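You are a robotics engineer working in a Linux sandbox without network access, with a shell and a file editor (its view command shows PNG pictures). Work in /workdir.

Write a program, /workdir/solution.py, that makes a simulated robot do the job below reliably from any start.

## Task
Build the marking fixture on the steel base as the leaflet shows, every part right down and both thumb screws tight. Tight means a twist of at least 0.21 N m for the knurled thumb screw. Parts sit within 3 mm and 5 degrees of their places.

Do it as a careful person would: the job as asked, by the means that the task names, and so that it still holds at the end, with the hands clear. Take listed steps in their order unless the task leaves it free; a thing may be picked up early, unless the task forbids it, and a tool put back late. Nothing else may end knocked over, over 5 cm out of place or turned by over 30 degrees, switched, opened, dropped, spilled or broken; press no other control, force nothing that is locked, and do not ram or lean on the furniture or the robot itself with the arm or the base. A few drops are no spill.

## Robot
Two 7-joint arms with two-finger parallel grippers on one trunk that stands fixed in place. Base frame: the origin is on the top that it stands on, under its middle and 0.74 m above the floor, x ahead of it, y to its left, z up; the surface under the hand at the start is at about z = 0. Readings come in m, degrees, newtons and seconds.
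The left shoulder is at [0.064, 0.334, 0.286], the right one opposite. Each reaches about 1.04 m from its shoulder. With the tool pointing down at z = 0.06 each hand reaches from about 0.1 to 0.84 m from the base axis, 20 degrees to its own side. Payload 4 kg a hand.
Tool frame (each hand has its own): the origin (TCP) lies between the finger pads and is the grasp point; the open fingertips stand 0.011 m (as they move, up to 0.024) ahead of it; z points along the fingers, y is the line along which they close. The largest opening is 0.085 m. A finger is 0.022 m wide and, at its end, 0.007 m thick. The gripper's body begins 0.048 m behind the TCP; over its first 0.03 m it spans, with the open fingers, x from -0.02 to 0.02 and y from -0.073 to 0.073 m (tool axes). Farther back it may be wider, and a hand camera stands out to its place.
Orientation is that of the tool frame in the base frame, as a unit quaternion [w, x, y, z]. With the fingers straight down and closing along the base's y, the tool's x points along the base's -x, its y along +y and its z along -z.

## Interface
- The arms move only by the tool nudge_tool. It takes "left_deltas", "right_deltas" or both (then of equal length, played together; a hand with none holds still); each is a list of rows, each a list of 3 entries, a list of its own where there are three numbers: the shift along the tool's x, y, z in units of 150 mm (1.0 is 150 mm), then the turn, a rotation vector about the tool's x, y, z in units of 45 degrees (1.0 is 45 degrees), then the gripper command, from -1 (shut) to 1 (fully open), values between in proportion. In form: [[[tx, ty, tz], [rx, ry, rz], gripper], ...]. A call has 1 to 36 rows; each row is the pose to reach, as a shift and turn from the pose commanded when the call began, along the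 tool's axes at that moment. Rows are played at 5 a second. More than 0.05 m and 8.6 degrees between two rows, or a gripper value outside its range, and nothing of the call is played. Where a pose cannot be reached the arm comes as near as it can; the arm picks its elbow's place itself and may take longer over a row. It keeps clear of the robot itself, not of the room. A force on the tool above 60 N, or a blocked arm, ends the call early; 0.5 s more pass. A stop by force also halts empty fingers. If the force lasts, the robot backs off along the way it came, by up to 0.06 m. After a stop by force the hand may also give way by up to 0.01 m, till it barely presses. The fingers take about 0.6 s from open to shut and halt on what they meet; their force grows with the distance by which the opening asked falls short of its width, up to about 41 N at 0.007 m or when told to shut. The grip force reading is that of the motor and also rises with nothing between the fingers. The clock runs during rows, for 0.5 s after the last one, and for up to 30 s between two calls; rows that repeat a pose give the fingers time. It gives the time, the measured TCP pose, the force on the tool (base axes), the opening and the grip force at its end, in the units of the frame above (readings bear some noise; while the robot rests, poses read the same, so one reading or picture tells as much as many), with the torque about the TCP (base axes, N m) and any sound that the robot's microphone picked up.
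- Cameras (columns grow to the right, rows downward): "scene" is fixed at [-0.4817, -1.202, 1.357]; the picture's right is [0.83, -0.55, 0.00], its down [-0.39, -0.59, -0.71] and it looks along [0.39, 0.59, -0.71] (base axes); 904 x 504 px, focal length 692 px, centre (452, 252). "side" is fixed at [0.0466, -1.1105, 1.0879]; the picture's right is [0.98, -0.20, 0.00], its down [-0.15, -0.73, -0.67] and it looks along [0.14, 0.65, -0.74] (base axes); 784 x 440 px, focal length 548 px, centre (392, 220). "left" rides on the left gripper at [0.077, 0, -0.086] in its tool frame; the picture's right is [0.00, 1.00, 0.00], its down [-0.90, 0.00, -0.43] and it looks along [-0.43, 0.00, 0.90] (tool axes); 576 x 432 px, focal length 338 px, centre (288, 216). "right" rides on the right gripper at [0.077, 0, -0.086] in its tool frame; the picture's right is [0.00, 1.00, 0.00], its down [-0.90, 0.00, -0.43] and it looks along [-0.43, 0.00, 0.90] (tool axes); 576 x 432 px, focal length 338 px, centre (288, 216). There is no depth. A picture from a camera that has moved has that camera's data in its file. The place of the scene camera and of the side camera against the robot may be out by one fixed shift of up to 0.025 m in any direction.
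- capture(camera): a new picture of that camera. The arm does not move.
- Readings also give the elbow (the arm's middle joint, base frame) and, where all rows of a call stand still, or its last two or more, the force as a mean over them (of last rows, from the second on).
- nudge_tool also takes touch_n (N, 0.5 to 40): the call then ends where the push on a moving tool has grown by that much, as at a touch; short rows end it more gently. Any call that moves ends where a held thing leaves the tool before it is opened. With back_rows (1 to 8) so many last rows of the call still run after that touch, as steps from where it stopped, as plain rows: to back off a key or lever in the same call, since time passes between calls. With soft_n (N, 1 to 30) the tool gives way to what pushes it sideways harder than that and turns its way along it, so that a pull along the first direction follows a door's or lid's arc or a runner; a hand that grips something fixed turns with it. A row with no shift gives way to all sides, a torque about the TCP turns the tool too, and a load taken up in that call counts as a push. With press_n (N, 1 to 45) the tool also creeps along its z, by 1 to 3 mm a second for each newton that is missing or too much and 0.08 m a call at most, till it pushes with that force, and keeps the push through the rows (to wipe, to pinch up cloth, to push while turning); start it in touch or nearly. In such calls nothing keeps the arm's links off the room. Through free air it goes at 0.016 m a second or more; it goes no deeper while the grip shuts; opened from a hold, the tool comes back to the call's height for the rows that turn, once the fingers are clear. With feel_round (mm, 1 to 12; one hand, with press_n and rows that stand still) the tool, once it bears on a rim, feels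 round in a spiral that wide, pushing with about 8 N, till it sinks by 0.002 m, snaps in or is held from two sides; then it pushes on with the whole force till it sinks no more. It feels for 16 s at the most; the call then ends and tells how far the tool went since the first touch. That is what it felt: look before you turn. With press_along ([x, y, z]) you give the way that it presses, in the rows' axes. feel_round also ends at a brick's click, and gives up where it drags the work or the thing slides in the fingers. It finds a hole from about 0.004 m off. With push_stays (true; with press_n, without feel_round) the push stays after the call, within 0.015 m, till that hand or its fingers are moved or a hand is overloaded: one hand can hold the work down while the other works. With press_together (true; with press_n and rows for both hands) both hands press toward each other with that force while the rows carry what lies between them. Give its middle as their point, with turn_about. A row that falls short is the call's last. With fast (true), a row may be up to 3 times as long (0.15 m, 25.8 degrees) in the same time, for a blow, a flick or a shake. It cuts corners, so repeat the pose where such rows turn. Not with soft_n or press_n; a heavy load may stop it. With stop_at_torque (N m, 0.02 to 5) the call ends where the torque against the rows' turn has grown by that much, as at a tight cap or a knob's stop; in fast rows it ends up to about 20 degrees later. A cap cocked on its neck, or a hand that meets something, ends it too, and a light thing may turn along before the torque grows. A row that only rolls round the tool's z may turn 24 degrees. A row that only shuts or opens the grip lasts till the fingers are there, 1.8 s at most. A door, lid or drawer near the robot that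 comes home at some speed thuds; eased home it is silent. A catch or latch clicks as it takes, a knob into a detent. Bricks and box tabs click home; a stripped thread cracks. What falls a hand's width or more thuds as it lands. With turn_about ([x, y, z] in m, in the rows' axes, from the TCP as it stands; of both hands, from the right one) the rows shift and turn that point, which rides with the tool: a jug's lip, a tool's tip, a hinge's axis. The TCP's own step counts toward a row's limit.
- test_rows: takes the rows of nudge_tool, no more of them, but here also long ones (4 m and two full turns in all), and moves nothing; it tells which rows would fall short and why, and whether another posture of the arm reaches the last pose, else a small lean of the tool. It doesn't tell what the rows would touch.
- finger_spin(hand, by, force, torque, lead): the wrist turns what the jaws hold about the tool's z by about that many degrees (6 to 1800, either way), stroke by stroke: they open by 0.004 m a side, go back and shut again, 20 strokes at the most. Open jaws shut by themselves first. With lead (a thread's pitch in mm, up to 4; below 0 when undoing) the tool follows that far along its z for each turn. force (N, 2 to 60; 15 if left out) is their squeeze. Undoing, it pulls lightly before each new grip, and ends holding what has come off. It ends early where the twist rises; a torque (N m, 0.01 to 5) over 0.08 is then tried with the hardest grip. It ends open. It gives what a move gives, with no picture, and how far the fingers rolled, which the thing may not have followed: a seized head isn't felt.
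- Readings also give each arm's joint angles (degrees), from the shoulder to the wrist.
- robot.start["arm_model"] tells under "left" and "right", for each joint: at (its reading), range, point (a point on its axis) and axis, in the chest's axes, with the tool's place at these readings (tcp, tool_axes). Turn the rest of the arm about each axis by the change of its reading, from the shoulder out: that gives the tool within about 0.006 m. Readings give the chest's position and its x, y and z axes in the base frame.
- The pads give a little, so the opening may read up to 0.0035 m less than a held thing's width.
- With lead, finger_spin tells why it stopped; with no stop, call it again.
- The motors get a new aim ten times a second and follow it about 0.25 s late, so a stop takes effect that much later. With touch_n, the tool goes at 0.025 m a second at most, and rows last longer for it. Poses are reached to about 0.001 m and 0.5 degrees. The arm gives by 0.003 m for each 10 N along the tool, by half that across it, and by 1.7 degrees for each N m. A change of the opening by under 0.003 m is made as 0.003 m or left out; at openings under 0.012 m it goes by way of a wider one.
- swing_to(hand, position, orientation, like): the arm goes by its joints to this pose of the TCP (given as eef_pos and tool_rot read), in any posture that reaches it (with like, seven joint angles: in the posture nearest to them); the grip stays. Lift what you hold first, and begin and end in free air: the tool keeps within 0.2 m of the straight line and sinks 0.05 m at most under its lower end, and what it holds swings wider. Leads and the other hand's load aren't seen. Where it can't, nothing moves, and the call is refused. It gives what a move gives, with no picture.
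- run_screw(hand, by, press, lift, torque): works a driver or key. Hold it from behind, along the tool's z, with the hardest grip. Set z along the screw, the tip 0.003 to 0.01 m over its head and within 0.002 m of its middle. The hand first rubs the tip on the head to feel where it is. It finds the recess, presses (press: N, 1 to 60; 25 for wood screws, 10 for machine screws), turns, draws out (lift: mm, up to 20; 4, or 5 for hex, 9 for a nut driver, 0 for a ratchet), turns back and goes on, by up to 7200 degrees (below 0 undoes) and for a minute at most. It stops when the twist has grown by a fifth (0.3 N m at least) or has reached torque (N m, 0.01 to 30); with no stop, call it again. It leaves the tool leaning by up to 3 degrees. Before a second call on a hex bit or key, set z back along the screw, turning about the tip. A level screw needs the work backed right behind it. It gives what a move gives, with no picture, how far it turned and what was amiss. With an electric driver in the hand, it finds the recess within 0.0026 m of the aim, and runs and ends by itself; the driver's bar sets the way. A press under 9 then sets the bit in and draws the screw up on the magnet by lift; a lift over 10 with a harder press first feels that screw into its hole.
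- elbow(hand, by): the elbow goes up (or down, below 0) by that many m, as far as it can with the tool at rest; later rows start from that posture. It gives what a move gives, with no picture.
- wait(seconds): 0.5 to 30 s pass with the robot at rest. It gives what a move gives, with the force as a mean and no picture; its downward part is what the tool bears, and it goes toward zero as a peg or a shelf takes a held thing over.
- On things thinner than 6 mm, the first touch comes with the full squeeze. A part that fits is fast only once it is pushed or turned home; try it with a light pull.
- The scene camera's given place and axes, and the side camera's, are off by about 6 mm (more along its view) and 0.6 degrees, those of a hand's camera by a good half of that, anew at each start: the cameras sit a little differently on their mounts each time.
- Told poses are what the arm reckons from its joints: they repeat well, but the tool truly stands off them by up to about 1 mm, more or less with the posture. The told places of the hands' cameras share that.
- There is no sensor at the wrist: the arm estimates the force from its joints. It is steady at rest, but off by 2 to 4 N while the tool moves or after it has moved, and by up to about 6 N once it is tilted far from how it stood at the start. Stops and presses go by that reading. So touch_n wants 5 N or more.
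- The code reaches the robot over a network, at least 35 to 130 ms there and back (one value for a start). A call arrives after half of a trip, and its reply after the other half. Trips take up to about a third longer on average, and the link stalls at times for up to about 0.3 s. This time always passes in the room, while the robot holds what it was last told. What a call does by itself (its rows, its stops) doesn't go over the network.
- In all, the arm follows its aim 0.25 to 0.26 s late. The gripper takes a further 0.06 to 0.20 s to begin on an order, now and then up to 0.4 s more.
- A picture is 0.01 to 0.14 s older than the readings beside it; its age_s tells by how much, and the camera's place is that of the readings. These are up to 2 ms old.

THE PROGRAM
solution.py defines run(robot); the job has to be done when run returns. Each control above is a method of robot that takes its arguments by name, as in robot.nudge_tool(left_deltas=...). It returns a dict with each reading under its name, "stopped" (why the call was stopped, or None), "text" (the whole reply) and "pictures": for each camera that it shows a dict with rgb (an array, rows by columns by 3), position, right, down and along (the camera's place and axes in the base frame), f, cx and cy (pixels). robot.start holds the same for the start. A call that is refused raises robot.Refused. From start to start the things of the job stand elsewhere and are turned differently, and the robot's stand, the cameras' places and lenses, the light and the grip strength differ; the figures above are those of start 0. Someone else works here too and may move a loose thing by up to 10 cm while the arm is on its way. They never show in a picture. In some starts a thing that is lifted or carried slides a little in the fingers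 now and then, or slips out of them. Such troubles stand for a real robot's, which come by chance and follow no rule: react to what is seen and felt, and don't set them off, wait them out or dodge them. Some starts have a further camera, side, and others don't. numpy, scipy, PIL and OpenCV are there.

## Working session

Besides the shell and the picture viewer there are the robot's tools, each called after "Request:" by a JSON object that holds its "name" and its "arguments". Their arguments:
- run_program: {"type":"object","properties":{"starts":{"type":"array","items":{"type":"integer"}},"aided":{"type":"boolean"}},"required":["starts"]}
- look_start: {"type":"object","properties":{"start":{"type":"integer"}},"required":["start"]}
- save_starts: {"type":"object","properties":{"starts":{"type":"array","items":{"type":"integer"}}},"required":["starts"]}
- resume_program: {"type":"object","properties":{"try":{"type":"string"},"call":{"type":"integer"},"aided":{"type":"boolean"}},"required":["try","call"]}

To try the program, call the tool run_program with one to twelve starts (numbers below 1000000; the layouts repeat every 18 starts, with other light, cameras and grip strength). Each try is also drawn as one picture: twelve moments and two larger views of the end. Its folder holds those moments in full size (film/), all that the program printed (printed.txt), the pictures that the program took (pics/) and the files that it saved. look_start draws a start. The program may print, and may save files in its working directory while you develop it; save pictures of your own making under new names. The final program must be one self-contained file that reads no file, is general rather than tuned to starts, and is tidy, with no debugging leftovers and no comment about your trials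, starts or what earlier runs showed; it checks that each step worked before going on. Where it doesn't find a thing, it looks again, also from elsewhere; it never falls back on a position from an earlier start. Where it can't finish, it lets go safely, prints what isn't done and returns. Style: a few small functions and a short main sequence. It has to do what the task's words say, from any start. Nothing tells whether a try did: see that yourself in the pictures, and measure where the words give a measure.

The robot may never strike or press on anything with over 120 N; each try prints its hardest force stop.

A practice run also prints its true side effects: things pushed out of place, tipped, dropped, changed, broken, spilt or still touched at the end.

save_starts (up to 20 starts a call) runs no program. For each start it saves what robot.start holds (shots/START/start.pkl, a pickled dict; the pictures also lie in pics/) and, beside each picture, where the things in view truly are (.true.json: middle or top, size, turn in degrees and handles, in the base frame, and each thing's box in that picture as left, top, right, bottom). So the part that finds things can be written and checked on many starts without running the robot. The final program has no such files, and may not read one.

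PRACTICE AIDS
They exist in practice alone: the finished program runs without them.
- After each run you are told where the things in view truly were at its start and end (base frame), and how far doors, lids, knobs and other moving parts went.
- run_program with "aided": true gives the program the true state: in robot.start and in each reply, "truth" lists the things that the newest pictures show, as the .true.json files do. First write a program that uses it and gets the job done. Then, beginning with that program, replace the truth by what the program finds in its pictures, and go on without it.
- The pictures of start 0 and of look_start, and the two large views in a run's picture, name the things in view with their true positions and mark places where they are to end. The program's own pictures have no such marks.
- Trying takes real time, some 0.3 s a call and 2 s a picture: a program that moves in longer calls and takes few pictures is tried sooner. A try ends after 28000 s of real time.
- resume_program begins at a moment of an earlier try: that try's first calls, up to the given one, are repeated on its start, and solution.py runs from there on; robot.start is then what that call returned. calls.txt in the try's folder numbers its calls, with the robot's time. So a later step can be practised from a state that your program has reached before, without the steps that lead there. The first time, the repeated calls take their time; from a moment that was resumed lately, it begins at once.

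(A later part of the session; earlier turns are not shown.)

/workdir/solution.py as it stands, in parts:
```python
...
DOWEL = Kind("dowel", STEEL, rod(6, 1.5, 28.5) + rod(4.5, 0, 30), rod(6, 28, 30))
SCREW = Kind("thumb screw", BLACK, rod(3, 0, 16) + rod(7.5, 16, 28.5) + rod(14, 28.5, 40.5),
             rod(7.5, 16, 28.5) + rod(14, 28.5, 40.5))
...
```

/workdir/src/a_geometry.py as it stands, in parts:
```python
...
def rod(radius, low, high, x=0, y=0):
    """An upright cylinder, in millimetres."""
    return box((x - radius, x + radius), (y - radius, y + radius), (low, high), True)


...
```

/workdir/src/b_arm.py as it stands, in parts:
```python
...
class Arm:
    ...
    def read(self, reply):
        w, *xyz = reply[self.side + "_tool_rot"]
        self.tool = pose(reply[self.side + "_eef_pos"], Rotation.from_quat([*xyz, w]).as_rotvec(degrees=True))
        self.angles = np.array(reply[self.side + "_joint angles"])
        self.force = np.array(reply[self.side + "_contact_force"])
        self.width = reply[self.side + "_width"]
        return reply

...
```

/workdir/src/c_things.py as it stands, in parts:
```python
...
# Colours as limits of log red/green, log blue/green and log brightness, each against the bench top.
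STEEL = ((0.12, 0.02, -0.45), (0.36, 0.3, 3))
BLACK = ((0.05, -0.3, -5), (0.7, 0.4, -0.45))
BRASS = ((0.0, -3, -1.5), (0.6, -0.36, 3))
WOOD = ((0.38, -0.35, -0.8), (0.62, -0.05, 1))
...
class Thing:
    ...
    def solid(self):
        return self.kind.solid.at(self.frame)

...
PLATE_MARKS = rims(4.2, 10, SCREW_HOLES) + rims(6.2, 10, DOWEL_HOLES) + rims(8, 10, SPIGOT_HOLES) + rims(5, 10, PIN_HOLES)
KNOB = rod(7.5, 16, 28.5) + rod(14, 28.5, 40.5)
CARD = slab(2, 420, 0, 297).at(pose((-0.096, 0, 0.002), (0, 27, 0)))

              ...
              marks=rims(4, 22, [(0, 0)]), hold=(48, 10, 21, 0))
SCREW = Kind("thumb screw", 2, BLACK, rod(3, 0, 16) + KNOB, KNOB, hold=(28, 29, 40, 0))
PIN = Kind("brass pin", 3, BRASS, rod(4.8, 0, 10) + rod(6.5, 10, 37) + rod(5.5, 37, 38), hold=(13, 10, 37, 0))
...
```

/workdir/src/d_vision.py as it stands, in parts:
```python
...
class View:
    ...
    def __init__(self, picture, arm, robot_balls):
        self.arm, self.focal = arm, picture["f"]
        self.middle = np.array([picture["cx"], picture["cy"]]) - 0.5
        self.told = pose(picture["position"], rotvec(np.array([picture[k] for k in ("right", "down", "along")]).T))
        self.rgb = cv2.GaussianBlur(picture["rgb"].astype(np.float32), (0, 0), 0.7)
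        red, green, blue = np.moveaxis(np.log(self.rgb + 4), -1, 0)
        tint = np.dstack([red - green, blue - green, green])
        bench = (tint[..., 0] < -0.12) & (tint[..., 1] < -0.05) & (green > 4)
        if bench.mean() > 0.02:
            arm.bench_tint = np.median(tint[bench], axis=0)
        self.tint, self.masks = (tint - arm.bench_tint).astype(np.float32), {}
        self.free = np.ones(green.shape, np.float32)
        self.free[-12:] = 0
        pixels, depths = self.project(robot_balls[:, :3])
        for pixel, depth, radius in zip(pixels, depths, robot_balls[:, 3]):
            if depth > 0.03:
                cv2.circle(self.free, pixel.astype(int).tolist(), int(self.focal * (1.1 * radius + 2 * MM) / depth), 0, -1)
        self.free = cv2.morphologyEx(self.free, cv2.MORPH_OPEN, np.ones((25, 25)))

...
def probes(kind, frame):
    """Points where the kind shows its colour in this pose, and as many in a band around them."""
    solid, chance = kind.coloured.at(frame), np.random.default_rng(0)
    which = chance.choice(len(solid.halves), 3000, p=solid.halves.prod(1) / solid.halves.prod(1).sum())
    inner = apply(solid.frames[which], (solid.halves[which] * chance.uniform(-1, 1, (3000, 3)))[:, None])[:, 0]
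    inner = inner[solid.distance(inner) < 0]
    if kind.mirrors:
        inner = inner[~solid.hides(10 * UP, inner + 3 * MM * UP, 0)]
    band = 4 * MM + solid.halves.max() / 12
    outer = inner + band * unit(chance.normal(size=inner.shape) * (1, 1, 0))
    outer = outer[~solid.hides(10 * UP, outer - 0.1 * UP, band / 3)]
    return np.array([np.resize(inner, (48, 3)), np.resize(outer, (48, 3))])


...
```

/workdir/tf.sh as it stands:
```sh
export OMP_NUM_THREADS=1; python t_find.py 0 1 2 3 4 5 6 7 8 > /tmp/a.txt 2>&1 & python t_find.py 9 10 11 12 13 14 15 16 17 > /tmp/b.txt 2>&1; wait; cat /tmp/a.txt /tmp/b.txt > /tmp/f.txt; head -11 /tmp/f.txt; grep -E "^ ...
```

View /workdir/v/tint.png

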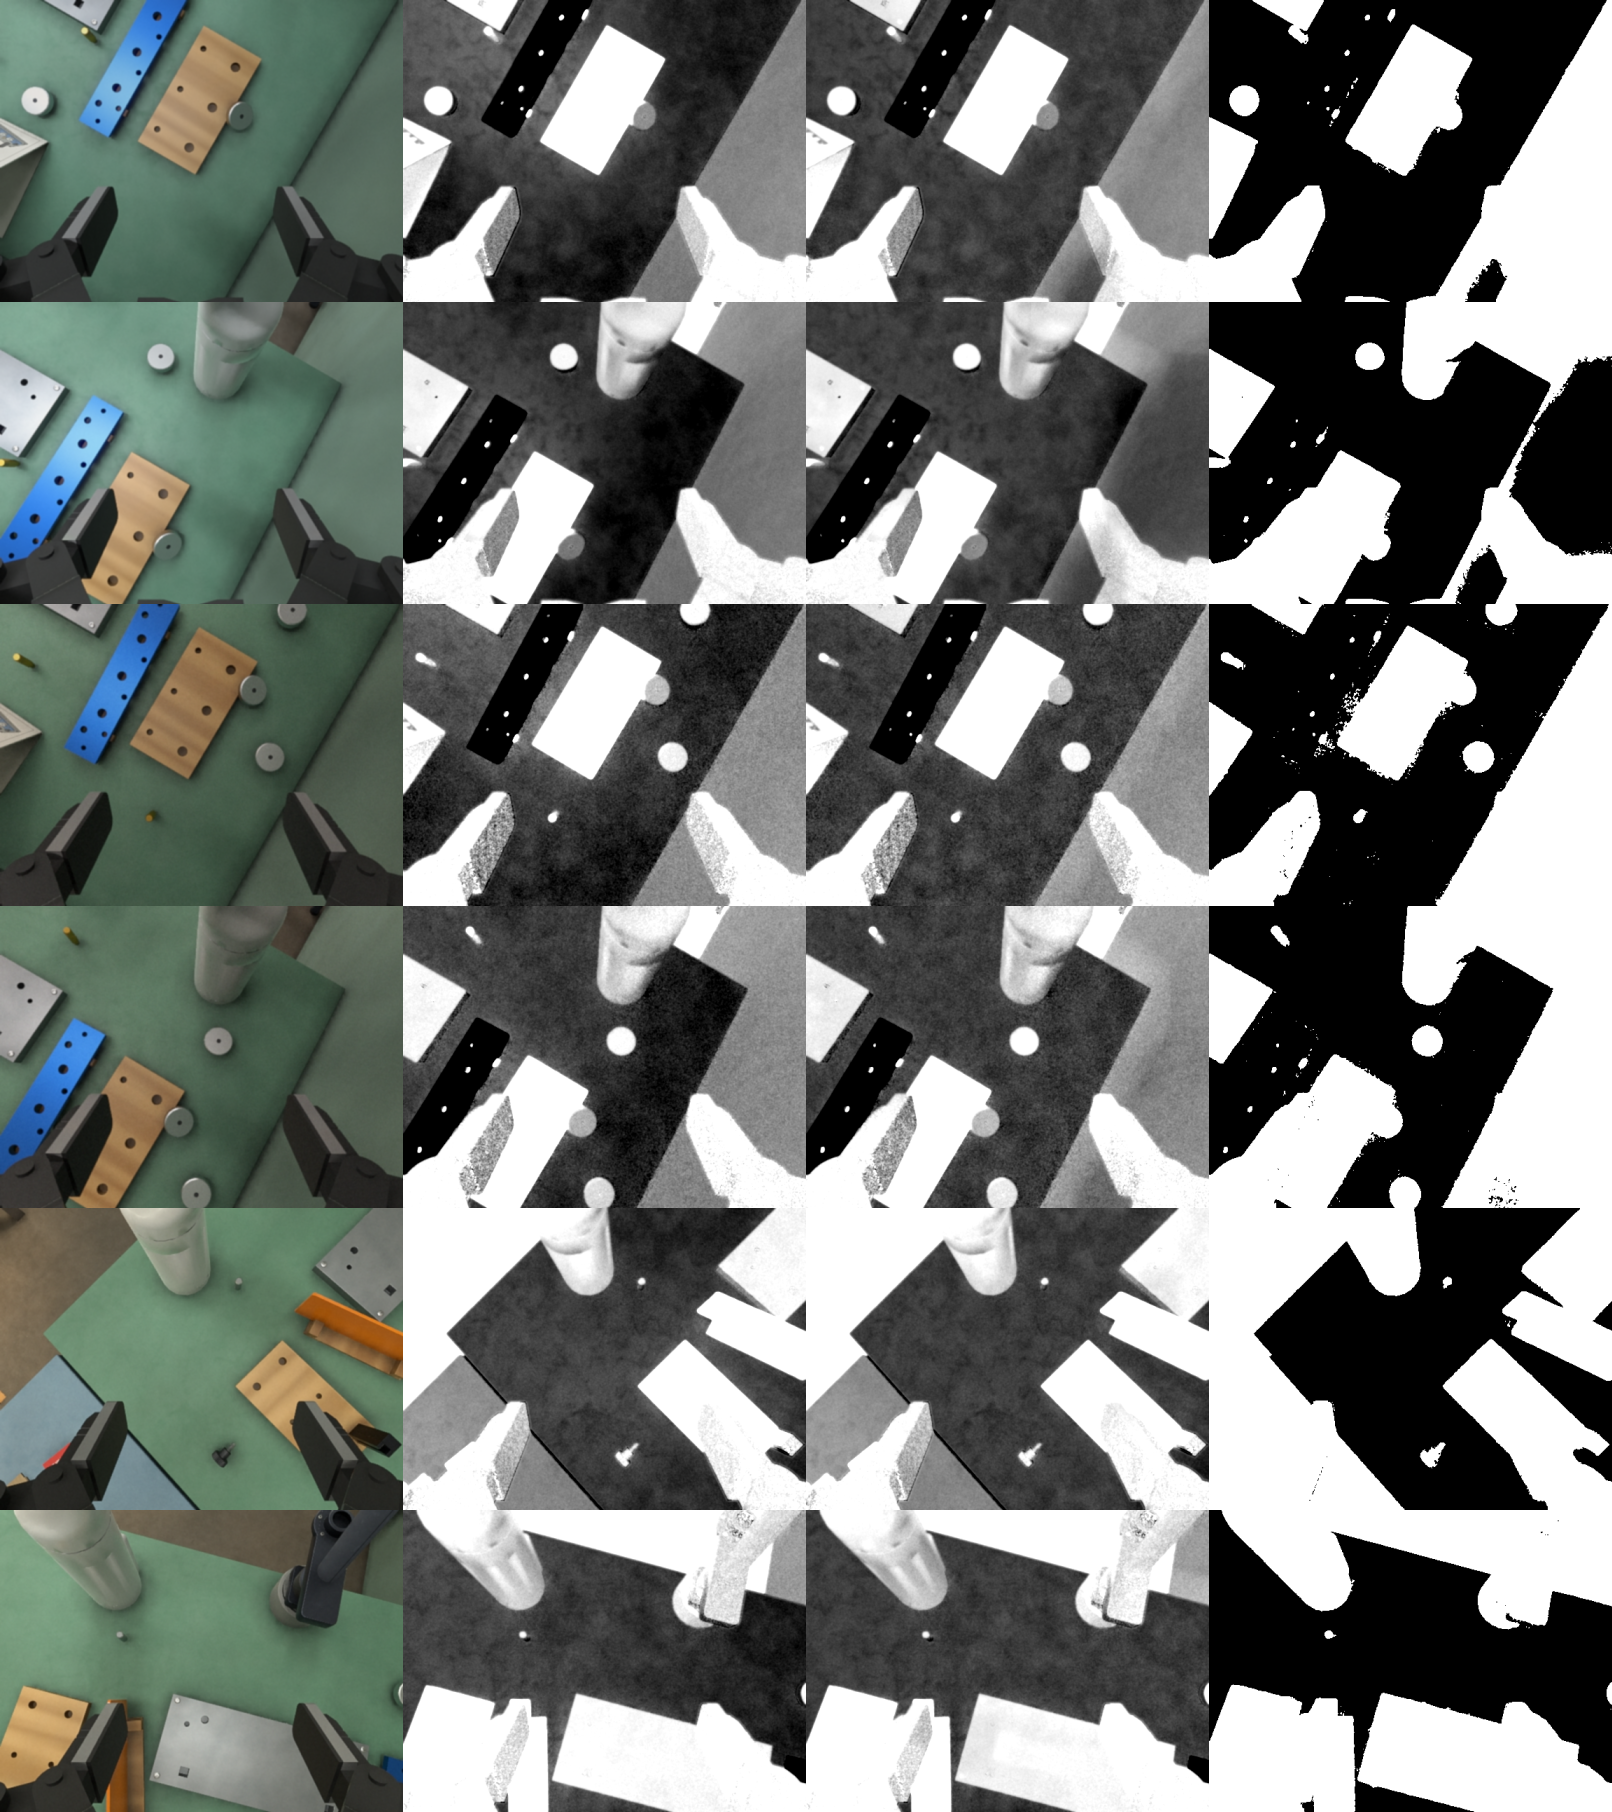

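```bash
cd /workdir && python - <<'EOF'
s=open('/workdir/src/c_things.py').read()
s=s.replace('''STEEL = ((0.12, 0.02, -0.45), (0.36, 0.3, 3))
BLACK = ((0.05, -0.3, -5), (0.7, 0.4, -0.45))
''','''STEEL = ((0.05, 0.0, -0.9), (0.37, 0.3, 3))
GREY = ((0.07, -0.03, -5), (0.42, 0.35, 3))
''')
s=s.replace('KNOB = rod(7.5, 16, 28.5) + rod(14, 28.5, 40.5)\n','')
s=s.replace('rod(3, 0, 16) + KNOB, KNOB,','rod(3, 0, 16) + rod(7.5, 16, 28.5) + rod(14, 28.5, 40.5),').replace('BLACK','GREY')
open('/workdir/src/c_things.py','w').write(s)
s=open('/workdir/src/d_vision.py').read()
s=s.replace('''        bench = (tint[..., 0] < -0.12) & (tint[..., 1] < -0.05) & (green > 4)
        if bench.mean() > 0.02:
            arm.bench_tint = np.median(tint[bench], axis=0)
''','''        bench = tint[(tint[..., 0] < -0.12) & (tint[..., 1] < -0.05) & (green > 4)]
        if len(bench) > 5000:
            arm.bench_tint = np.median(bench[bench[:, 0] < np.percentile(bench[:, 0], 20) + 0.07], axis=0)
''')
s=s.replace('''which = chance.choice(len(solid.halves), 3000, p=solid.halves.prod(1) / solid.halves.prod(1).sum())''','''sizes = solid.halves.prod(1) ** (1 if kind.mirrors else 0.5)
    which = chance.choice(len(sizes), 3000, p=sizes / sizes.sum())''')
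open('/workdir/src/d_vision.py','w').write(s)
EOF
sh tf.sh | cut -c1-190 | grep -vE "^L[0-9]+$" | tail -n +2;  grep -E "thumb" /tmp/f.txt | cut -c1-150
```

```text
  leaflet   1.0s [0.84 (0.84, 0.84, 0.0) e0.8,1 t0/0] next 0.84 (0.84, 0.84, 0.0)
  beam shie 1.0s [0.83 (0.89, 0.77, 0.0) e0.5,0 t0/0]
  nest plat 4.5s [0.93 (0.95, 0.91, 0.0) e1.7,1 t0/0]
  screw blo 1.5s [0.90 (0.93, 0.88, 0.0) e0.6,1 t0/0]
  spigot bl 1.7s [0.87 (0.83, 0.91, 0.0) e2.1,1 t0/0]
  grooved p 3.3s [0.76 (0.84, 0.67, 0.0) e0.9,1 t0/0][0.75 (0.87, 0.64, 0.0) e0.7,0 t0/0] next 0.35 (0.15, 0.56, 0.0)
  spigot    7.4s [0.82 (0.78, 0.87, 0.0) e2.4,-1 t0/0][0.81 (0.84, 0.78, 0.0) e1.8,0 t0/0][0.73 (0.75, 0.7, 0.0) e2.4,0 t0/0] next 0.57 (0.76, 0.68, 0.0)
  thumb scr 7.6s [0.81 (0.76, 0.87, 0.0) e0.3,2 t90/90][0.68 (0.69, 0.67, 0.0) e0.3,1 t90/90] next 0.48 (0.32, 0.63, 0.0)
  brass pin 6.4s [0.84 (0.83, 0.85, 0.0) e1.6,1 t0/0][0.72 (0.88, 0.55, 0.0) e1.2,0 t0/0][0.51 (0.47, 0.65, 0.0) e5.7,3 t156/47 BAD]
  dowel     9.1s [0.62 (0.82, 0.41, 0.0) e0.9,1 t0/0][0.61 (0.79, 0.43, 0.0) e0.8,1 t0/0] next 0.34 (0.33, 0.54, 0.0)
  brass pin 6.4s [0.84 (0.83, 0.85, 0.0) e1.6,1 t0/0][0.72 (0.88, 0.55, 0.0) e1.2,0 t0/0][0.51 (0.47, 0.65, 0.0) e5.7,3 t156/47 BAD]
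  dowel     9.4s [0.85 (0.81, 0.88, 0.0) e0.4,1 t0/0][0.48 (0.43, 0.53, 0.0) e310.3,4 t0/0 BAD] next 0.45 (0.54, 0.47, 0.0)
  brass pin 6.3s [0.86 (0.87, 0.84, 0.0) e0.7,1 t0/0][0.80 (0.82, 0.78, 0.0) e0.8,0 t0/0][0.79 (0.78, 0.81, 0.0) e2.0,8 t0/0 BAD] next 0.48 (0.48, 0.58, 0.0)
  spigot    8.1s [0.79 (0.82, 0.76, 0.0) e1.3,0 t0/0][0.60 (0.82, 0.37, 0.0) e0.8,-0 t0/0][0.48 (0.45, 0.59, 0.05) e7.5,-5 t0/29 BAD]
  thumb scr 7.6s [0.81 (0.76, 0.87, 0.0) e0.3,2 t90/90][0.68 (0.69, 0.67, 0.0) e0.3,1 t90/90] next 0.48 (0.32, 0.63, 0.0)
  thumb scr 6.9s [0.78 (0.74, 0.82, 0.0) e0.2,0 t90/90][0.69 (0.71, 0.66, 0.0) e1.4,-2 t90/90] next 0.57 (0.39, 0.75, 0.0)
  thumb scr 8.4s [0.80 (0.82, 0.79, 0.0) e0.3,1 t90/90][0.80 (0.82, 0.78, 0.0) e0.6,1 t90/90] next 0.33 (0.22, 0.44, 0.0)
  thumb scr 7.3s [0.84 (0.84, 0.83, 0.0) e0.7,2 t0/0][0.76 (0.77, 0.75, 0.0) e0.8,2 t90/90] next 0.49 (0.35, 0.74, 0.0)
  thumb scr 8.5s [0.87 (0.88, 0.85, 0.0) e0.2,1 t0/0][0.76 (0.79, 0.73, 0.0) e0.6,2 t90/90] next 0.61 (0.62, 0.7, 0.0)
  thumb scr 7.8s [0.77 (0.69, 0.84, 0.0) e1.6,4 t90/90][0.73 (0.73, 0.74, 0.0) e1.1,4 t90/90] next 0.37 (0.29, 0.56, 0.0)
  thumb scr 6.6s [0.78 (0.81, 0.86, 0.0) e0.5,1 t106/104][0.72 (0.72, 0.72, 0.0) e0.7,1 t90/90] next 0.61 (0.67, 0.65, 0.0)
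  thumb scr 7.9s [0.82 (0.86, 0.78, 0.0) e1.4,2 t90/90][0.82 (0.82, 0.82, 0.0) e0.9,2 t90/90] next 0.57 (0.41, 0.73, 0.0)
  thumb scr 8.7s [0.81 (0.77, 0.84, 0.0) e1.2,1 t90/90][0.69 (0.78, 0.59, 0.0) e0.2,1 t90/90] next 0.53 (0.43, 0.63, 0.0)
  thumb scr 6.5s [0.80 (0.85, 0.84, 0.0) e2.2,-0 t7/0][0.58 (0.67, 0.59, 0.0) e0.5,1 t101/102] next 0.57 (0.36, 0.79, 0.0)
  thumb scr 6.7s [0.80 (0.82, 0.79, 0.0) e0.8,1 t90/90][0.78 (0.81, 0.76, 0.0) e0.9,2 t90/90] next 0.57 (0.52, 0.72, 0.0)
  thumb scr 7.8s [0.81 (0.77, 0.85, 0.0) e1.0,0 t90/90][0.80 (0.75, 0.84, 0.0) e1.4,0 t90/90] next 0.60 (0.7, 0.61, 0.0)
  thumb scr 7.5s [0.71 (0.77, 0.65, 0.0) e0.7,1 t90/90][0.62 (0.61, 0.64, 0.0) e1.6,3 t90/90] next 0.51 (0.42, 0.73, 0.01)
  thumb scr 9.4s [0.82 (0.81, 0.82, 0.0) e0.4,1 t90/90][0.62 (0.6, 0.75, 0.0) e1.8,1 t57/90] next 0.57 (0.55, 0.59, 0.0)
  thumb scr 7.1s [0.71 (0.75, 0.68, 0.0) e1.1,1 t90/90][0.66 (0.74, 0.59, 0.0) e0.6,-1 t90/90] next 0.51 (0.46, 0.66, 0.0)
  thumb scr 6.8s [0.77 (0.83, 0.81, 0.0) e3.4,0 t9/0][0.65 (0.65, 0.65, 0.0) e1.4,-2 t90/90] next 0.54 (0.33, 0.74, 0.0)
  thumb scr 7.0s [0.77 (0.78, 0.76, 0.0) e1.7,2 t90/90][0.73 (0.72, 0.73, 0.0) e1.5,0 t90/90] next 0.48 (0.66, 0.41, 0.0)
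  thumb scr 8.1s [0.85 (0.9, 0.81, 0.0) e0.1,3 t0/0][0.59 (0.75, 0.44, 0.0) e1.1,1 t90/99] next 0.55 (0.47, 0.74, 0.0)
```

```bash
cd /workdir && ls && wc -l src/* && cat src/a_geometry.py src/b_arm.py
```

```text
body.py
col1.py
crops.py
data
dev_list.py
dv.py
kin0.py
lib0.py
meas1.py
mkx.py
pics
runs
sheet.py
shots
show_survey.py
showlog.py
solution.py
src
start0
t_base.py
t_case.py
t_find.py
t_leaf.py
t_mask.py
t_ortho.py
t_post.py
t_tint.py
tf.sh
util0.py
v
x1.py
x2.py
x3.py
x4.py
x5.py
  119 src/a_geometry.py
  187 src/b_arm.py
   97 src/c_things.py
  244 src/d_vision.py
   52 src/x_dev.py
   33 src/x_survey.py
  732 total
"""Builds the marking fixture on the steel base, in the order of the leaflet.

The hand cameras find every thing by matching its known shape. Each part is taken with a grip that
leaves the hand room both where it lies and where it goes, felt into its place, and checked there.
Lengths are in metres (shapes in millimetres), angles in degrees, poses are 4 x 4 matrices.
"""
import itertools
from dataclasses import dataclass, field

import cv2
import numpy as np
from scipy.optimize import least_squares
from scipy.spatial.transform import Rotation

MM = 0.001
UP = np.array([0.0, 0.0, 1.0])


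class Trouble(Exception):
    """A step did not work."""


# ---------------------------------------------------------------- poses and solids

def pose(place=(0, 0, 0), rotvec=(0, 0, 0)):
    frame = np.eye(4)
    frame[:3, :3] = Rotation.from_rotvec(rotvec, degrees=True).as_matrix()
    frame[:3, 3] = place
    return frame


def shift(x=0.0, y=0.0, z=0.0):
    return pose((x, y, z))


def turn(x=0.0, y=0.0, z=0.0):
    return pose(rotvec=(x, y, z))


def rotvec(frame):
    return Rotation.from_matrix(frame[..., :3, :3]).as_rotvec(degrees=True)


def apply(frame, points):
    return points @ np.swapaxes(frame[..., :3, :3], -1, -2) + frame[..., None, :3, 3]


def inverse(frame):
    return np.linalg.inv(frame)


def length(vectors):
    return np.linalg.norm(vectors, axis=-1)


def unit(vectors):
    return vectors / (length(vectors)[..., None] + 1e-12)


def tilt(frame):
    return np.degrees(np.arccos(np.clip(frame[2, 2], -1, 1)))


@dataclass
class Solid:
    """A union of boxes and cylinders: their frames, their half sizes and which of them are round."""
    frames: np.ndarray = field(default_factory=lambda: np.zeros((0, 4, 4)))
    halves: np.ndarray = field(default_factory=lambda: np.zeros((0, 3)))
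    round: np.ndarray = field(default_factory=lambda: np.zeros(0, bool))

    def __add__(self, other):
        return Solid(*(np.concatenate(pair) for pair in zip(vars(self).values(), vars(other).values())))

    def at(self, frame):
        return Solid(frame @ self.frames, self.halves, self.round)

    def middle(self):
        return np.average(self.frames[:, :3, 3], 0, self.halves.prod(1))

    def distance(self, points):
        """How far each point lies outside the solid (below 0: inside)."""
        nearest = np.full(points.shape[:-1], np.inf)
        for frame, half, is_round in zip(self.frames, self.halves, self.round):
            x, y, z = np.moveaxis(abs((points - frame[:3, 3]) @ frame[:3, :3]), -1, 0)
            over = np.array([np.hypot(x, y) - half[0], z - half[2]] if is_round else
                            [x - half[0], y - half[1], z - half[2]])
            outside = np.sqrt((np.maximum(over, 0) ** 2).sum(0))
            nearest = np.minimum(nearest, outside + np.minimum(over.max(0), 0))
        return nearest

    def hides(self, eye, points, grow=-0.3 * MM):
        """Whether the solid stands between the eye and each point."""
        back, half = inverse(self.frames), self.halves[:, None] + grow
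        start = apply(back, eye[None])
        way = apply(back, points) - start + 1e-12
        near, far = (-np.sign(way) * half - start) / way, (np.sign(way) * half - start) / way
        a, b = (way[..., :2] ** 2).sum(-1), (way * start)[..., :2].sum(-1)
        square = b * b - a * ((start[..., :2] ** 2).sum(-1) - half[..., 0] ** 2)
        root = np.sign(square) * np.sqrt(abs(square))
        near[self.round, :, :2] = ((-b - root) / a)[self.round, :, None]
        far[self.round, :, :2] = ((-b + root) / a)[self.round, :, None]
        return (np.maximum(near.max(-1), 0) < np.minimum(far.min(-1), 1)).any(0)


def box(x, y, z, is_round=False):
    """A box between these (low, high) limits, in millimetres."""
    low, high = np.array([x, y, z], float).T * MM
    return Solid(pose((low + high) / 2)[None], (high - low)[None] / 2, np.array([is_round]))


def rod(radius, low, high, x=0, y=0):
    """An upright cylinder, in millimetres."""
    return box((x - radius, x + radius), (y - radius, y + radius), (low, high), True)


def union(solids):
    return sum(solids, Solid())


# ---------------------------------------------------------------- the robot

OPEN = 0.085
DOWN = turn(y=180)
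CAMERA = pose((0.077, 0, -0.0865), (-20.0, -20.0, 88.37))
MAST = (rod(57, 0, 50) + rod(40, 50, 85) + box((-120, 78), (-31, 31), (82, 108))
        + rod(20, 0, 800).at(pose((0, 0, 0.09), (0, -16, 0))))
ARM_FEET = union(rod(47, 0, 300, 60, y) + box((-5, 60), (y - 30, y + 30), (0, 130)) for y in (330, -330))


def fingertip(opening):
    """How far the fingertips stand ahead of the TCP at this opening."""
    return np.sqrt(0.0572 ** 2 - (opening / 2 - 0.005) ** 2) - 0.033


def hand_balls(opening):
    """The hand as balls in the tool frame: rows of x, y, z and radius."""
    side, tip = opening / 2 / MM, fingertip(opening) / MM
    finger = [(x, side + y, tip - z, 0) for x in (-11, -5.5, 0, 5.5, 11)
              for y, z in ((0, 0), (3.5, 0), (7, 0), (0, 7), (13, 7), (0, 14), (13, 14), (0, 22), (14, 22))]
    knuckle, joint = np.array([0, 58, -62 - 0.3 * side, 12]), np.array([0, side + 21, tip - 47, 12])
    links = [*np.linspace(joint, knuckle, 4), (0, side + 8, tip - 32, 7), (0, side + 7, tip - 47, 11),
             (0, side / 2 + 10, tip - 65, 12), (0, 12, -62, 13), (0, 32, -80, 13)]
    finger += [np.add(ball, (x, 0, 0, 0)) for ball in links for x in (-7, 7)]
    half = finger + [(62, 28, -160, 22), (-42, 6, -100, 17), (-42, 6, -115, 17)]
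    body = [(82, 0, -102, 22), (55, 0, -118, 12), (62, 0, -160, 22)] + [(0, 0, -z, 41) for z in range(125, 260, 25)]
    return np.vstack([half, np.multiply(half, (1, -1, 1, 1)), body]) * MM


def clearance(balls, frames, solid):
    """The least gap between the solid and these balls, for each frame that they are put in."""
    return (solid.distance(apply(frames, balls[:, :3])) - balls[:, 3]).min(-1)


class Arm:
    """One arm: its kinematics, its readings and its commands."""

    def __init__(self, robot, side):
        model, chest = robot.start["arm_model"][side], np.array(robot.start["chest position"])
        self.robot, self.side, self.opening = robot, side, OPEN
        self.known_angles, self.limits = np.array(model["at"]), np.array(model["range"])
        self.pivots, self.axes = np.array(model["point"]) + chest, unit(np.array(model["axis"]))
        self.known_tool = pose(model["tcp"] + chest, rotvec(np.array(model["tool_axes"]).T))
        self.mount_error = np.zeros(6)
        self.read(robot.start)

    def read(self, reply):
        w, *xyz = reply[self.side + "_tool_rot"]
        self.tool = pose(reply[self.side + "_eef_pos"], Rotation.from_quat([*xyz, w]).as_rotvec(degrees=True))
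        self.angles = np.array(reply[self.side + "_joint angles"])
        self.force = np.array(reply[self.side + "_contact_force"])
        self.width = reply[self.side + "_width"]
        return reply

    def chain(self, angles):
        """For rows of joint angles: the tool's poses, and each joint's place and axis."""
        frames, pivots, axes = np.tile(np.eye(4), (len(angles), 1, 1)), [], []
        for pivot, axis, change in zip(self.pivots, self.axes, (angles - self.known_angles).T):
            pivots.append(frames[:, :3, :3] @ pivot + frames[:, :3, 3])
            axes.append(frames[:, :3, :3] @ axis)
            step = np.tile(np.eye(4), (len(angles), 1, 1))
            step[:, :3, :3] = Rotation.from_rotvec(change[:, None] * axis, degrees=True).as_matrix()
            step[:, :3, 3] = pivot - step[:, :3, :3] @ pivot
            frames = frames @ step
        return frames @ self.known_tool, np.stack(pivots, 1), np.stack(axes, 1)

    def solve(self, goals, angles, rounds=25):
        """Joint angles near the given ones that reach the goals, and whether they do within the limits."""
        for _ in range(rounds):
            tools, pivots, axes = self.chain(angles)
            miss = np.hstack([goals[:, :3, 3] - tools[:, :3, 3], 0.3 * np.radians(rotvec(goals @ inverse(tools)))])
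            slope = np.concatenate([np.cross(axes, tools[:, None, :3, 3] - pivots), 0.3 * axes], 2)
            normal = slope.swapaxes(1, 2) @ slope + 1e-4 * np.eye(6)
            step = np.degrees(slope @ np.linalg.solve(normal, miss[..., None]))[..., 0]
            angles = angles + step / np.maximum(1, abs(step).max(1, keepdims=True) / 25)
        return angles, length(miss) < MM

    def slack(self, angles):
        return np.minimum(angles - self.limits[:, 0], self.limits[:, 1] - angles).min(-1)

    def postures(self, goals):
        """Several postures for each goal: which goal each is for, and its joint angles."""
        upright = self.chain(np.zeros((1, 7)))[2][0, :, 2]
        wrists = (goals @ shift(z=-0.31))[:, :3, 3] - self.pivots[0]
        seeds = [((heading - swivel) * upright[0], 25, swivel * upright[2], 100, 0, 55, 0)
                 for heading in np.degrees(np.arctan2(wrists[:, 1], wrists[:, 0])) for swivel in (-70, -35, 0, 35, 70)]
        which = np.repeat(np.arange(len(goals)), 5)
        angles, reached = self.solve(goals[which], np.array(seeds))
        angles = (angles + 180) % 360 - 180
        good = reached & (self.slack(angles) > 4)
        return which[good], angles[good]

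    def links(self, angles):
        """The upper arm and forearm as balls (middles, radii) for rows of joint angles, and the tool's poses."""
        tools, pivots, _ = self.chain(angles)
        runs = [np.linspace(pivots[:, a], pivots[:, b], n, axis=1) for a, b, n in ((1, 3, 8), (3, 5, 7), (5, 6, 4))]
        return np.concatenate(runs, 1), np.repeat([0.06, 0.05, 0.045], [8, 7, 4]), tools

    def solid(self):
        """The arm as it stands, as something to keep clear of."""
        middles, radii, _ = self.links(self.angles[None])
        hand = box((-60, 102), (-78, 78), (-180, 25)).at(self.tool)
        return hand + union(rod(r, -r, r).at(pose(middle)) for middle, r in zip(middles[0], radii / MM))

    def gaps(self, angles, room, balls):
        """For rows of joint angles: the gap of the links and that of the hand, to the room and to the arm itself."""
        middles, radii, tools = self.links(angles)
        hand = apply(tools, balls[:, :3])
        links = (room.distance(middles) - radii).min(1)
        wrist = (ARM_FEET.distance(middles[:, 9:]) - radii[9:]).min(1)
        own = (length(hand[:, ::3, None] - middles[:, None, :8]) - radii[:8] - balls[::3, None, 3]).min((1, 2))
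        return np.minimum.reduce([links, wrist, own]), ((room + ARM_FEET).distance(hand) - balls[:, 3]).min(1)

    def play(self, goals, **options):
        """Plays these tool poses as rows."""
        steps = inverse(self.tool) @ np.array(goals)
        grip = float(np.clip(2 * self.opening / OPEN - 1, -1, 1))
        rows = [[(step[:3, 3] / 0.15).tolist(), (rotvec(step) / 45).tolist(), grip] for step in steps]
        return self.read(self.robot.nudge_tool(**{self.side + "_deltas": rows}, **options))

    def line(self, goal, stride=0.03, **options):
        """Moves the tool straight to the goal."""
        step = inverse(self.tool) @ goal
        count = int(min(36, 1 + max(length(step[:3, 3]) / stride, length(rotvec(step)) / 7)))
        shares = np.arange(1, count + 1) / count
        return self.play([self.tool @ pose(step[:3, 3] * s, rotvec(step) * s) for s in shares], **options)

    def grip(self, opening):
        self.opening = opening
        self.play([self.tool] * 3)

    def swing(self, angles):
        """Goes by the joints to this posture."""
        goal = self.chain(angles[None])[0][0]
        *xyz, w = Rotation.from_matrix(goal[:3, :3]).as_quat().tolist()
        try:
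            reply = self.read(self.robot.swing_to(hand=self.side, position=goal[:3, 3].tolist(),
                                                  orientation=[w, *xyz], like=angles.tolist()))
        except self.robot.Refused as refusal:
            raise Trouble(f"the {self.side} arm cannot go there: {refusal}")
        if reply["stopped"]:
            raise Trouble(reply["stopped"])


def route(arm, goal, room, balls):
    """Postures that take the arm to the goal posture with room to spare, or None."""
    def is_clear(start, end):
        count = 2 + int(abs(end - start).max() / 3)
        gaps = np.minimum(*arm.gaps(np.linspace(start, end, count), room, balls))
        return gaps.min() > wanted

    ends = np.minimum(*arm.gaps(np.array([arm.angles, goal]), room, balls))
    wanted = min(0.02, ends.min() - 3 * MM)
    if is_clear(arm.angles, goal):
        return [goal]
    chance = np.random.default_rng(0)
    spread = np.linspace(0.2, 1.5, 150)[:, None] * (25, 15, 25, 15, 25, 20, 30)
    stops = (arm.angles + goal) / 2 + (0, -8, 0, -8, 0, 8, 0) + spread * chance.normal(size=spread.shape)
    stops = stops[(arm.slack(stops) > 4) & (np.minimum(*arm.gaps(stops, room, balls)) > 0.03)]
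    for stop in sorted(stops, key=lambda stop: length(stop - arm.angles) + length(stop - goal)):
        if is_clear(arm.angles, stop) and is_clear(stop, goal):
            return [stop, goal]
    return None


def travel(arm, goals, room, balls):
    """Takes the arm to the handiest one of these tool poses."""
    which, angles = arm.postures(np.array(goals))
    if len(which):
        gaps = np.minimum(*arm.gaps(angles, room, balls))
        costs = length(angles - arm.angles) + 2 * abs(angles[:, 2]) + 4000 * np.maximum(0.05 - gaps, 0)
        for index in [i for i in np.argsort(costs) if gaps[i] > 0.012][:6]:
            path = route(arm, angles[index], room, balls)
            if path:
                for posture in path:
                    arm.swing(posture)
                return
    raise Trouble(f"the {arm.side} arm finds no clear way")


def aims(eye, target):
    """Tool poses that put the hand's camera at the eye, looking at the target."""
    along = unit(np.subtract(target, eye))
    lean = unit(np.cross(-UP, along)) * np.degrees(np.arccos(-along[2]))
    return [pose(eye, lean) @ DOWN @ turn(z=roll) @ inverse(CAMERA) for roll in range(0, 360, 15)]
```

```bash
cd /workdir && cat src/c_things.py
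```

```text
# ---------------------------------------------------------------- the things

# Colours as limits of log red/green, log blue/green and log brightness, each against the bench top.
STEEL = ((0.05, 0.0, -0.9), (0.37, 0.3, 3))
GREY = ((0.07, -0.03, -5), (0.42, 0.35, 3))
BRASS = ((0.0, -3, -1.5), (0.6, -0.36, 3))
WOOD = ((0.38, -0.35, -0.8), (0.62, -0.05, 1))
ORANGE = ((0.62, -3, -2), (3, -0.4, 2))
BLUE = ((-3, 0.3, -2), (-0.2, 3, 2))


@dataclass(eq=False)
class Kind:
    """A kind of thing. Its shape has its foot at the origin and z up, as it sits in the fixture."""
    name: str
    count: int
    colour: tuple
    solid: Solid
    coloured: Solid = None                            # the piece of it that has the colour
    mirrors: bool = False                             # only its upper side shows the colour
    marks: Solid = field(default_factory=Solid)       # holes and other lines on its faces
    level: float = None                               # the height of its foot (mm), if it is not round
    twins: tuple = (0,)                               # turns that only its marks tell apart
    turns: tuple = tuple(range(0, 360, 15))           # turns that make no difference
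    hold: tuple = None                                # width, lower and upper end (mm), and heading of the faces to grip
    rest: Solid = field(default_factory=Solid)        # what it stands on at first

    def __post_init__(self):
        self.coloured = self.coloured or self.solid


@dataclass(eq=False)
class Thing:
    kind: Kind
    frame: np.ndarray
    rating: float = 1.0
    mounted: bool = False

    def solid(self):
        return self.kind.solid.at(self.frame)

    def middle(self):
        return self.solid().middle()


def rims(radius, height, places):
    return union(rod(radius, height, height, x, y) for x, y in places)


def slab(width, length_, low, high, x=0, y=0):
    return box((x - width / 2, x + width / 2), (y - length_ / 2, y + length_ / 2), (low, high))


SCREW_HOLES, DOWEL_HOLES, POST_HOLES = ([(x, y), (x, -y)] for x, y in ((-28, 135), (-42, 108), (45, 120)))
SPIGOT_HOLES, PIN_HOLES = [(-28, y) for y in (70, 0, -70)], [(-8, y) for y in (41, -29, -99)]
BASE_MARKS = rims(4.1, 18, SCREW_HOLES) + rims(6.2, 18, DOWEL_HOLES) + union(slab(14.4, 14.4, 18, 18, *at) for at in POST_HOLES)
PLATE_MARKS = rims(4.2, 10, SCREW_HOLES) + rims(6.2, 10, DOWEL_HOLES) + rims(8, 10, SPIGOT_HOLES) + rims(5, 10, PIN_HOLES)
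CARD = slab(2, 420, 0, 297).at(pose((-0.096, 0, 0.002), (0, 27, 0)))

BASE = Kind("steel base", 1, STEEL, slab(140, 340, 0, 18), marks=BASE_MARKS, level=0)
LEAFLET = Kind("leaflet", 1, STEEL, CARD + slab(193, 420, 0, 2), slab(16, 420, 0, 15, x=-88), level=0, twins=(0, 180))
SCREW_BLOCK = Kind("screw block", 1, WOOD, slab(110, 210, 0, 16), level=0)
SPIGOT_BLOCK = Kind("spigot block", 1, WOOD, slab(115, 230, 0, 16), level=0)
PLATE = Kind("nest plate", 1, BLUE, slab(58, 300, 0, 10), marks=PLATE_MARKS.at(shift(x=28 * MM)), level=12,
             twins=(0, 180), turns=(0,), hold=(58, 0, 10, 90), rest=slab(66, 212, -12, 0))
SHIELD = Kind("beam shield", 1, ORANGE, slab(4, 232, 0, 85), level=6, turns=(0, 180), hold=(4, 45, 85, 90),
              rest=slab(56, 170, -6, 13))
POST = Kind("grooved post", 2, GREY, slab(14, 14, 0, 15) + slab(24, 20, 15, 85), mirrors=True,
            marks=slab(8.8, 10.8, 85, 85, x=7.6) + slab(0, 4.6, 27, 78, x=12), level=4, twins=(0, 90, 180, 270),
            turns=(0,), hold=(20, 45, 85, 0))
SPIGOT = Kind("spigot", 3, STEEL, rod(7.8, 0, 10) + rod(24, 10, 20.5) + rod(22.5, 20.5, 22), mirrors=True,
              marks=rims(4, 22, [(0, 0)]), hold=(48, 10, 21, 0))
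SCREW = Kind("thumb screw", 2, GREY, rod(3, 0, 16) + rod(7.5, 16, 28.5) + rod(14, 28.5, 40.5), hold=(28, 29, 40, 0))
PIN = Kind("brass pin", 3, BRASS, rod(4.8, 0, 10) + rod(6.5, 10, 37) + rod(5.5, 37, 38), hold=(13, 10, 37, 0))
DOWEL = Kind("dowel", 2, STEEL, rod(4.5, 0, 30) + rod(6, 1.5, 28.5), mirrors=True, hold=(12, 2, 28.5, 0))
LARGE, SMALL = (LEAFLET, SHIELD, PLATE, SPIGOT_BLOCK, SCREW_BLOCK), (POST, SPIGOT, SCREW, PIN, DOWEL)


@dataclass
class Step:
    """A part's place on the base: where (mm), its foot's height there, how deep it goes in, and its heading."""
    kind: Kind
    place: tuple
    foot: float
    depth: float
    heading: float = 0

    def seat(self, base):
        return base.frame @ pose(np.array([*self.place, self.foot]) * MM, (0, 0, self.heading))


STEPS = ([Step(DOWEL, at, 3, 15) for at in DOWEL_HOLES] + [Step(PLATE, (-28, 0), 18, 15)]
         + [Step(SCREW, at, 18, 10) for at in SCREW_HOLES] + [Step(SPIGOT, at, 18, 10) for at in SPIGOT_HOLES]
         + [Step(PIN, at, 18, 10) for at in PIN_HOLES]
         + [Step(POST, POST_HOLES[0], 3, 15, -90), Step(POST, POST_HOLES[1], 3, 15, 90), Step(SHIELD, (45, 0), 30, 58)])
```

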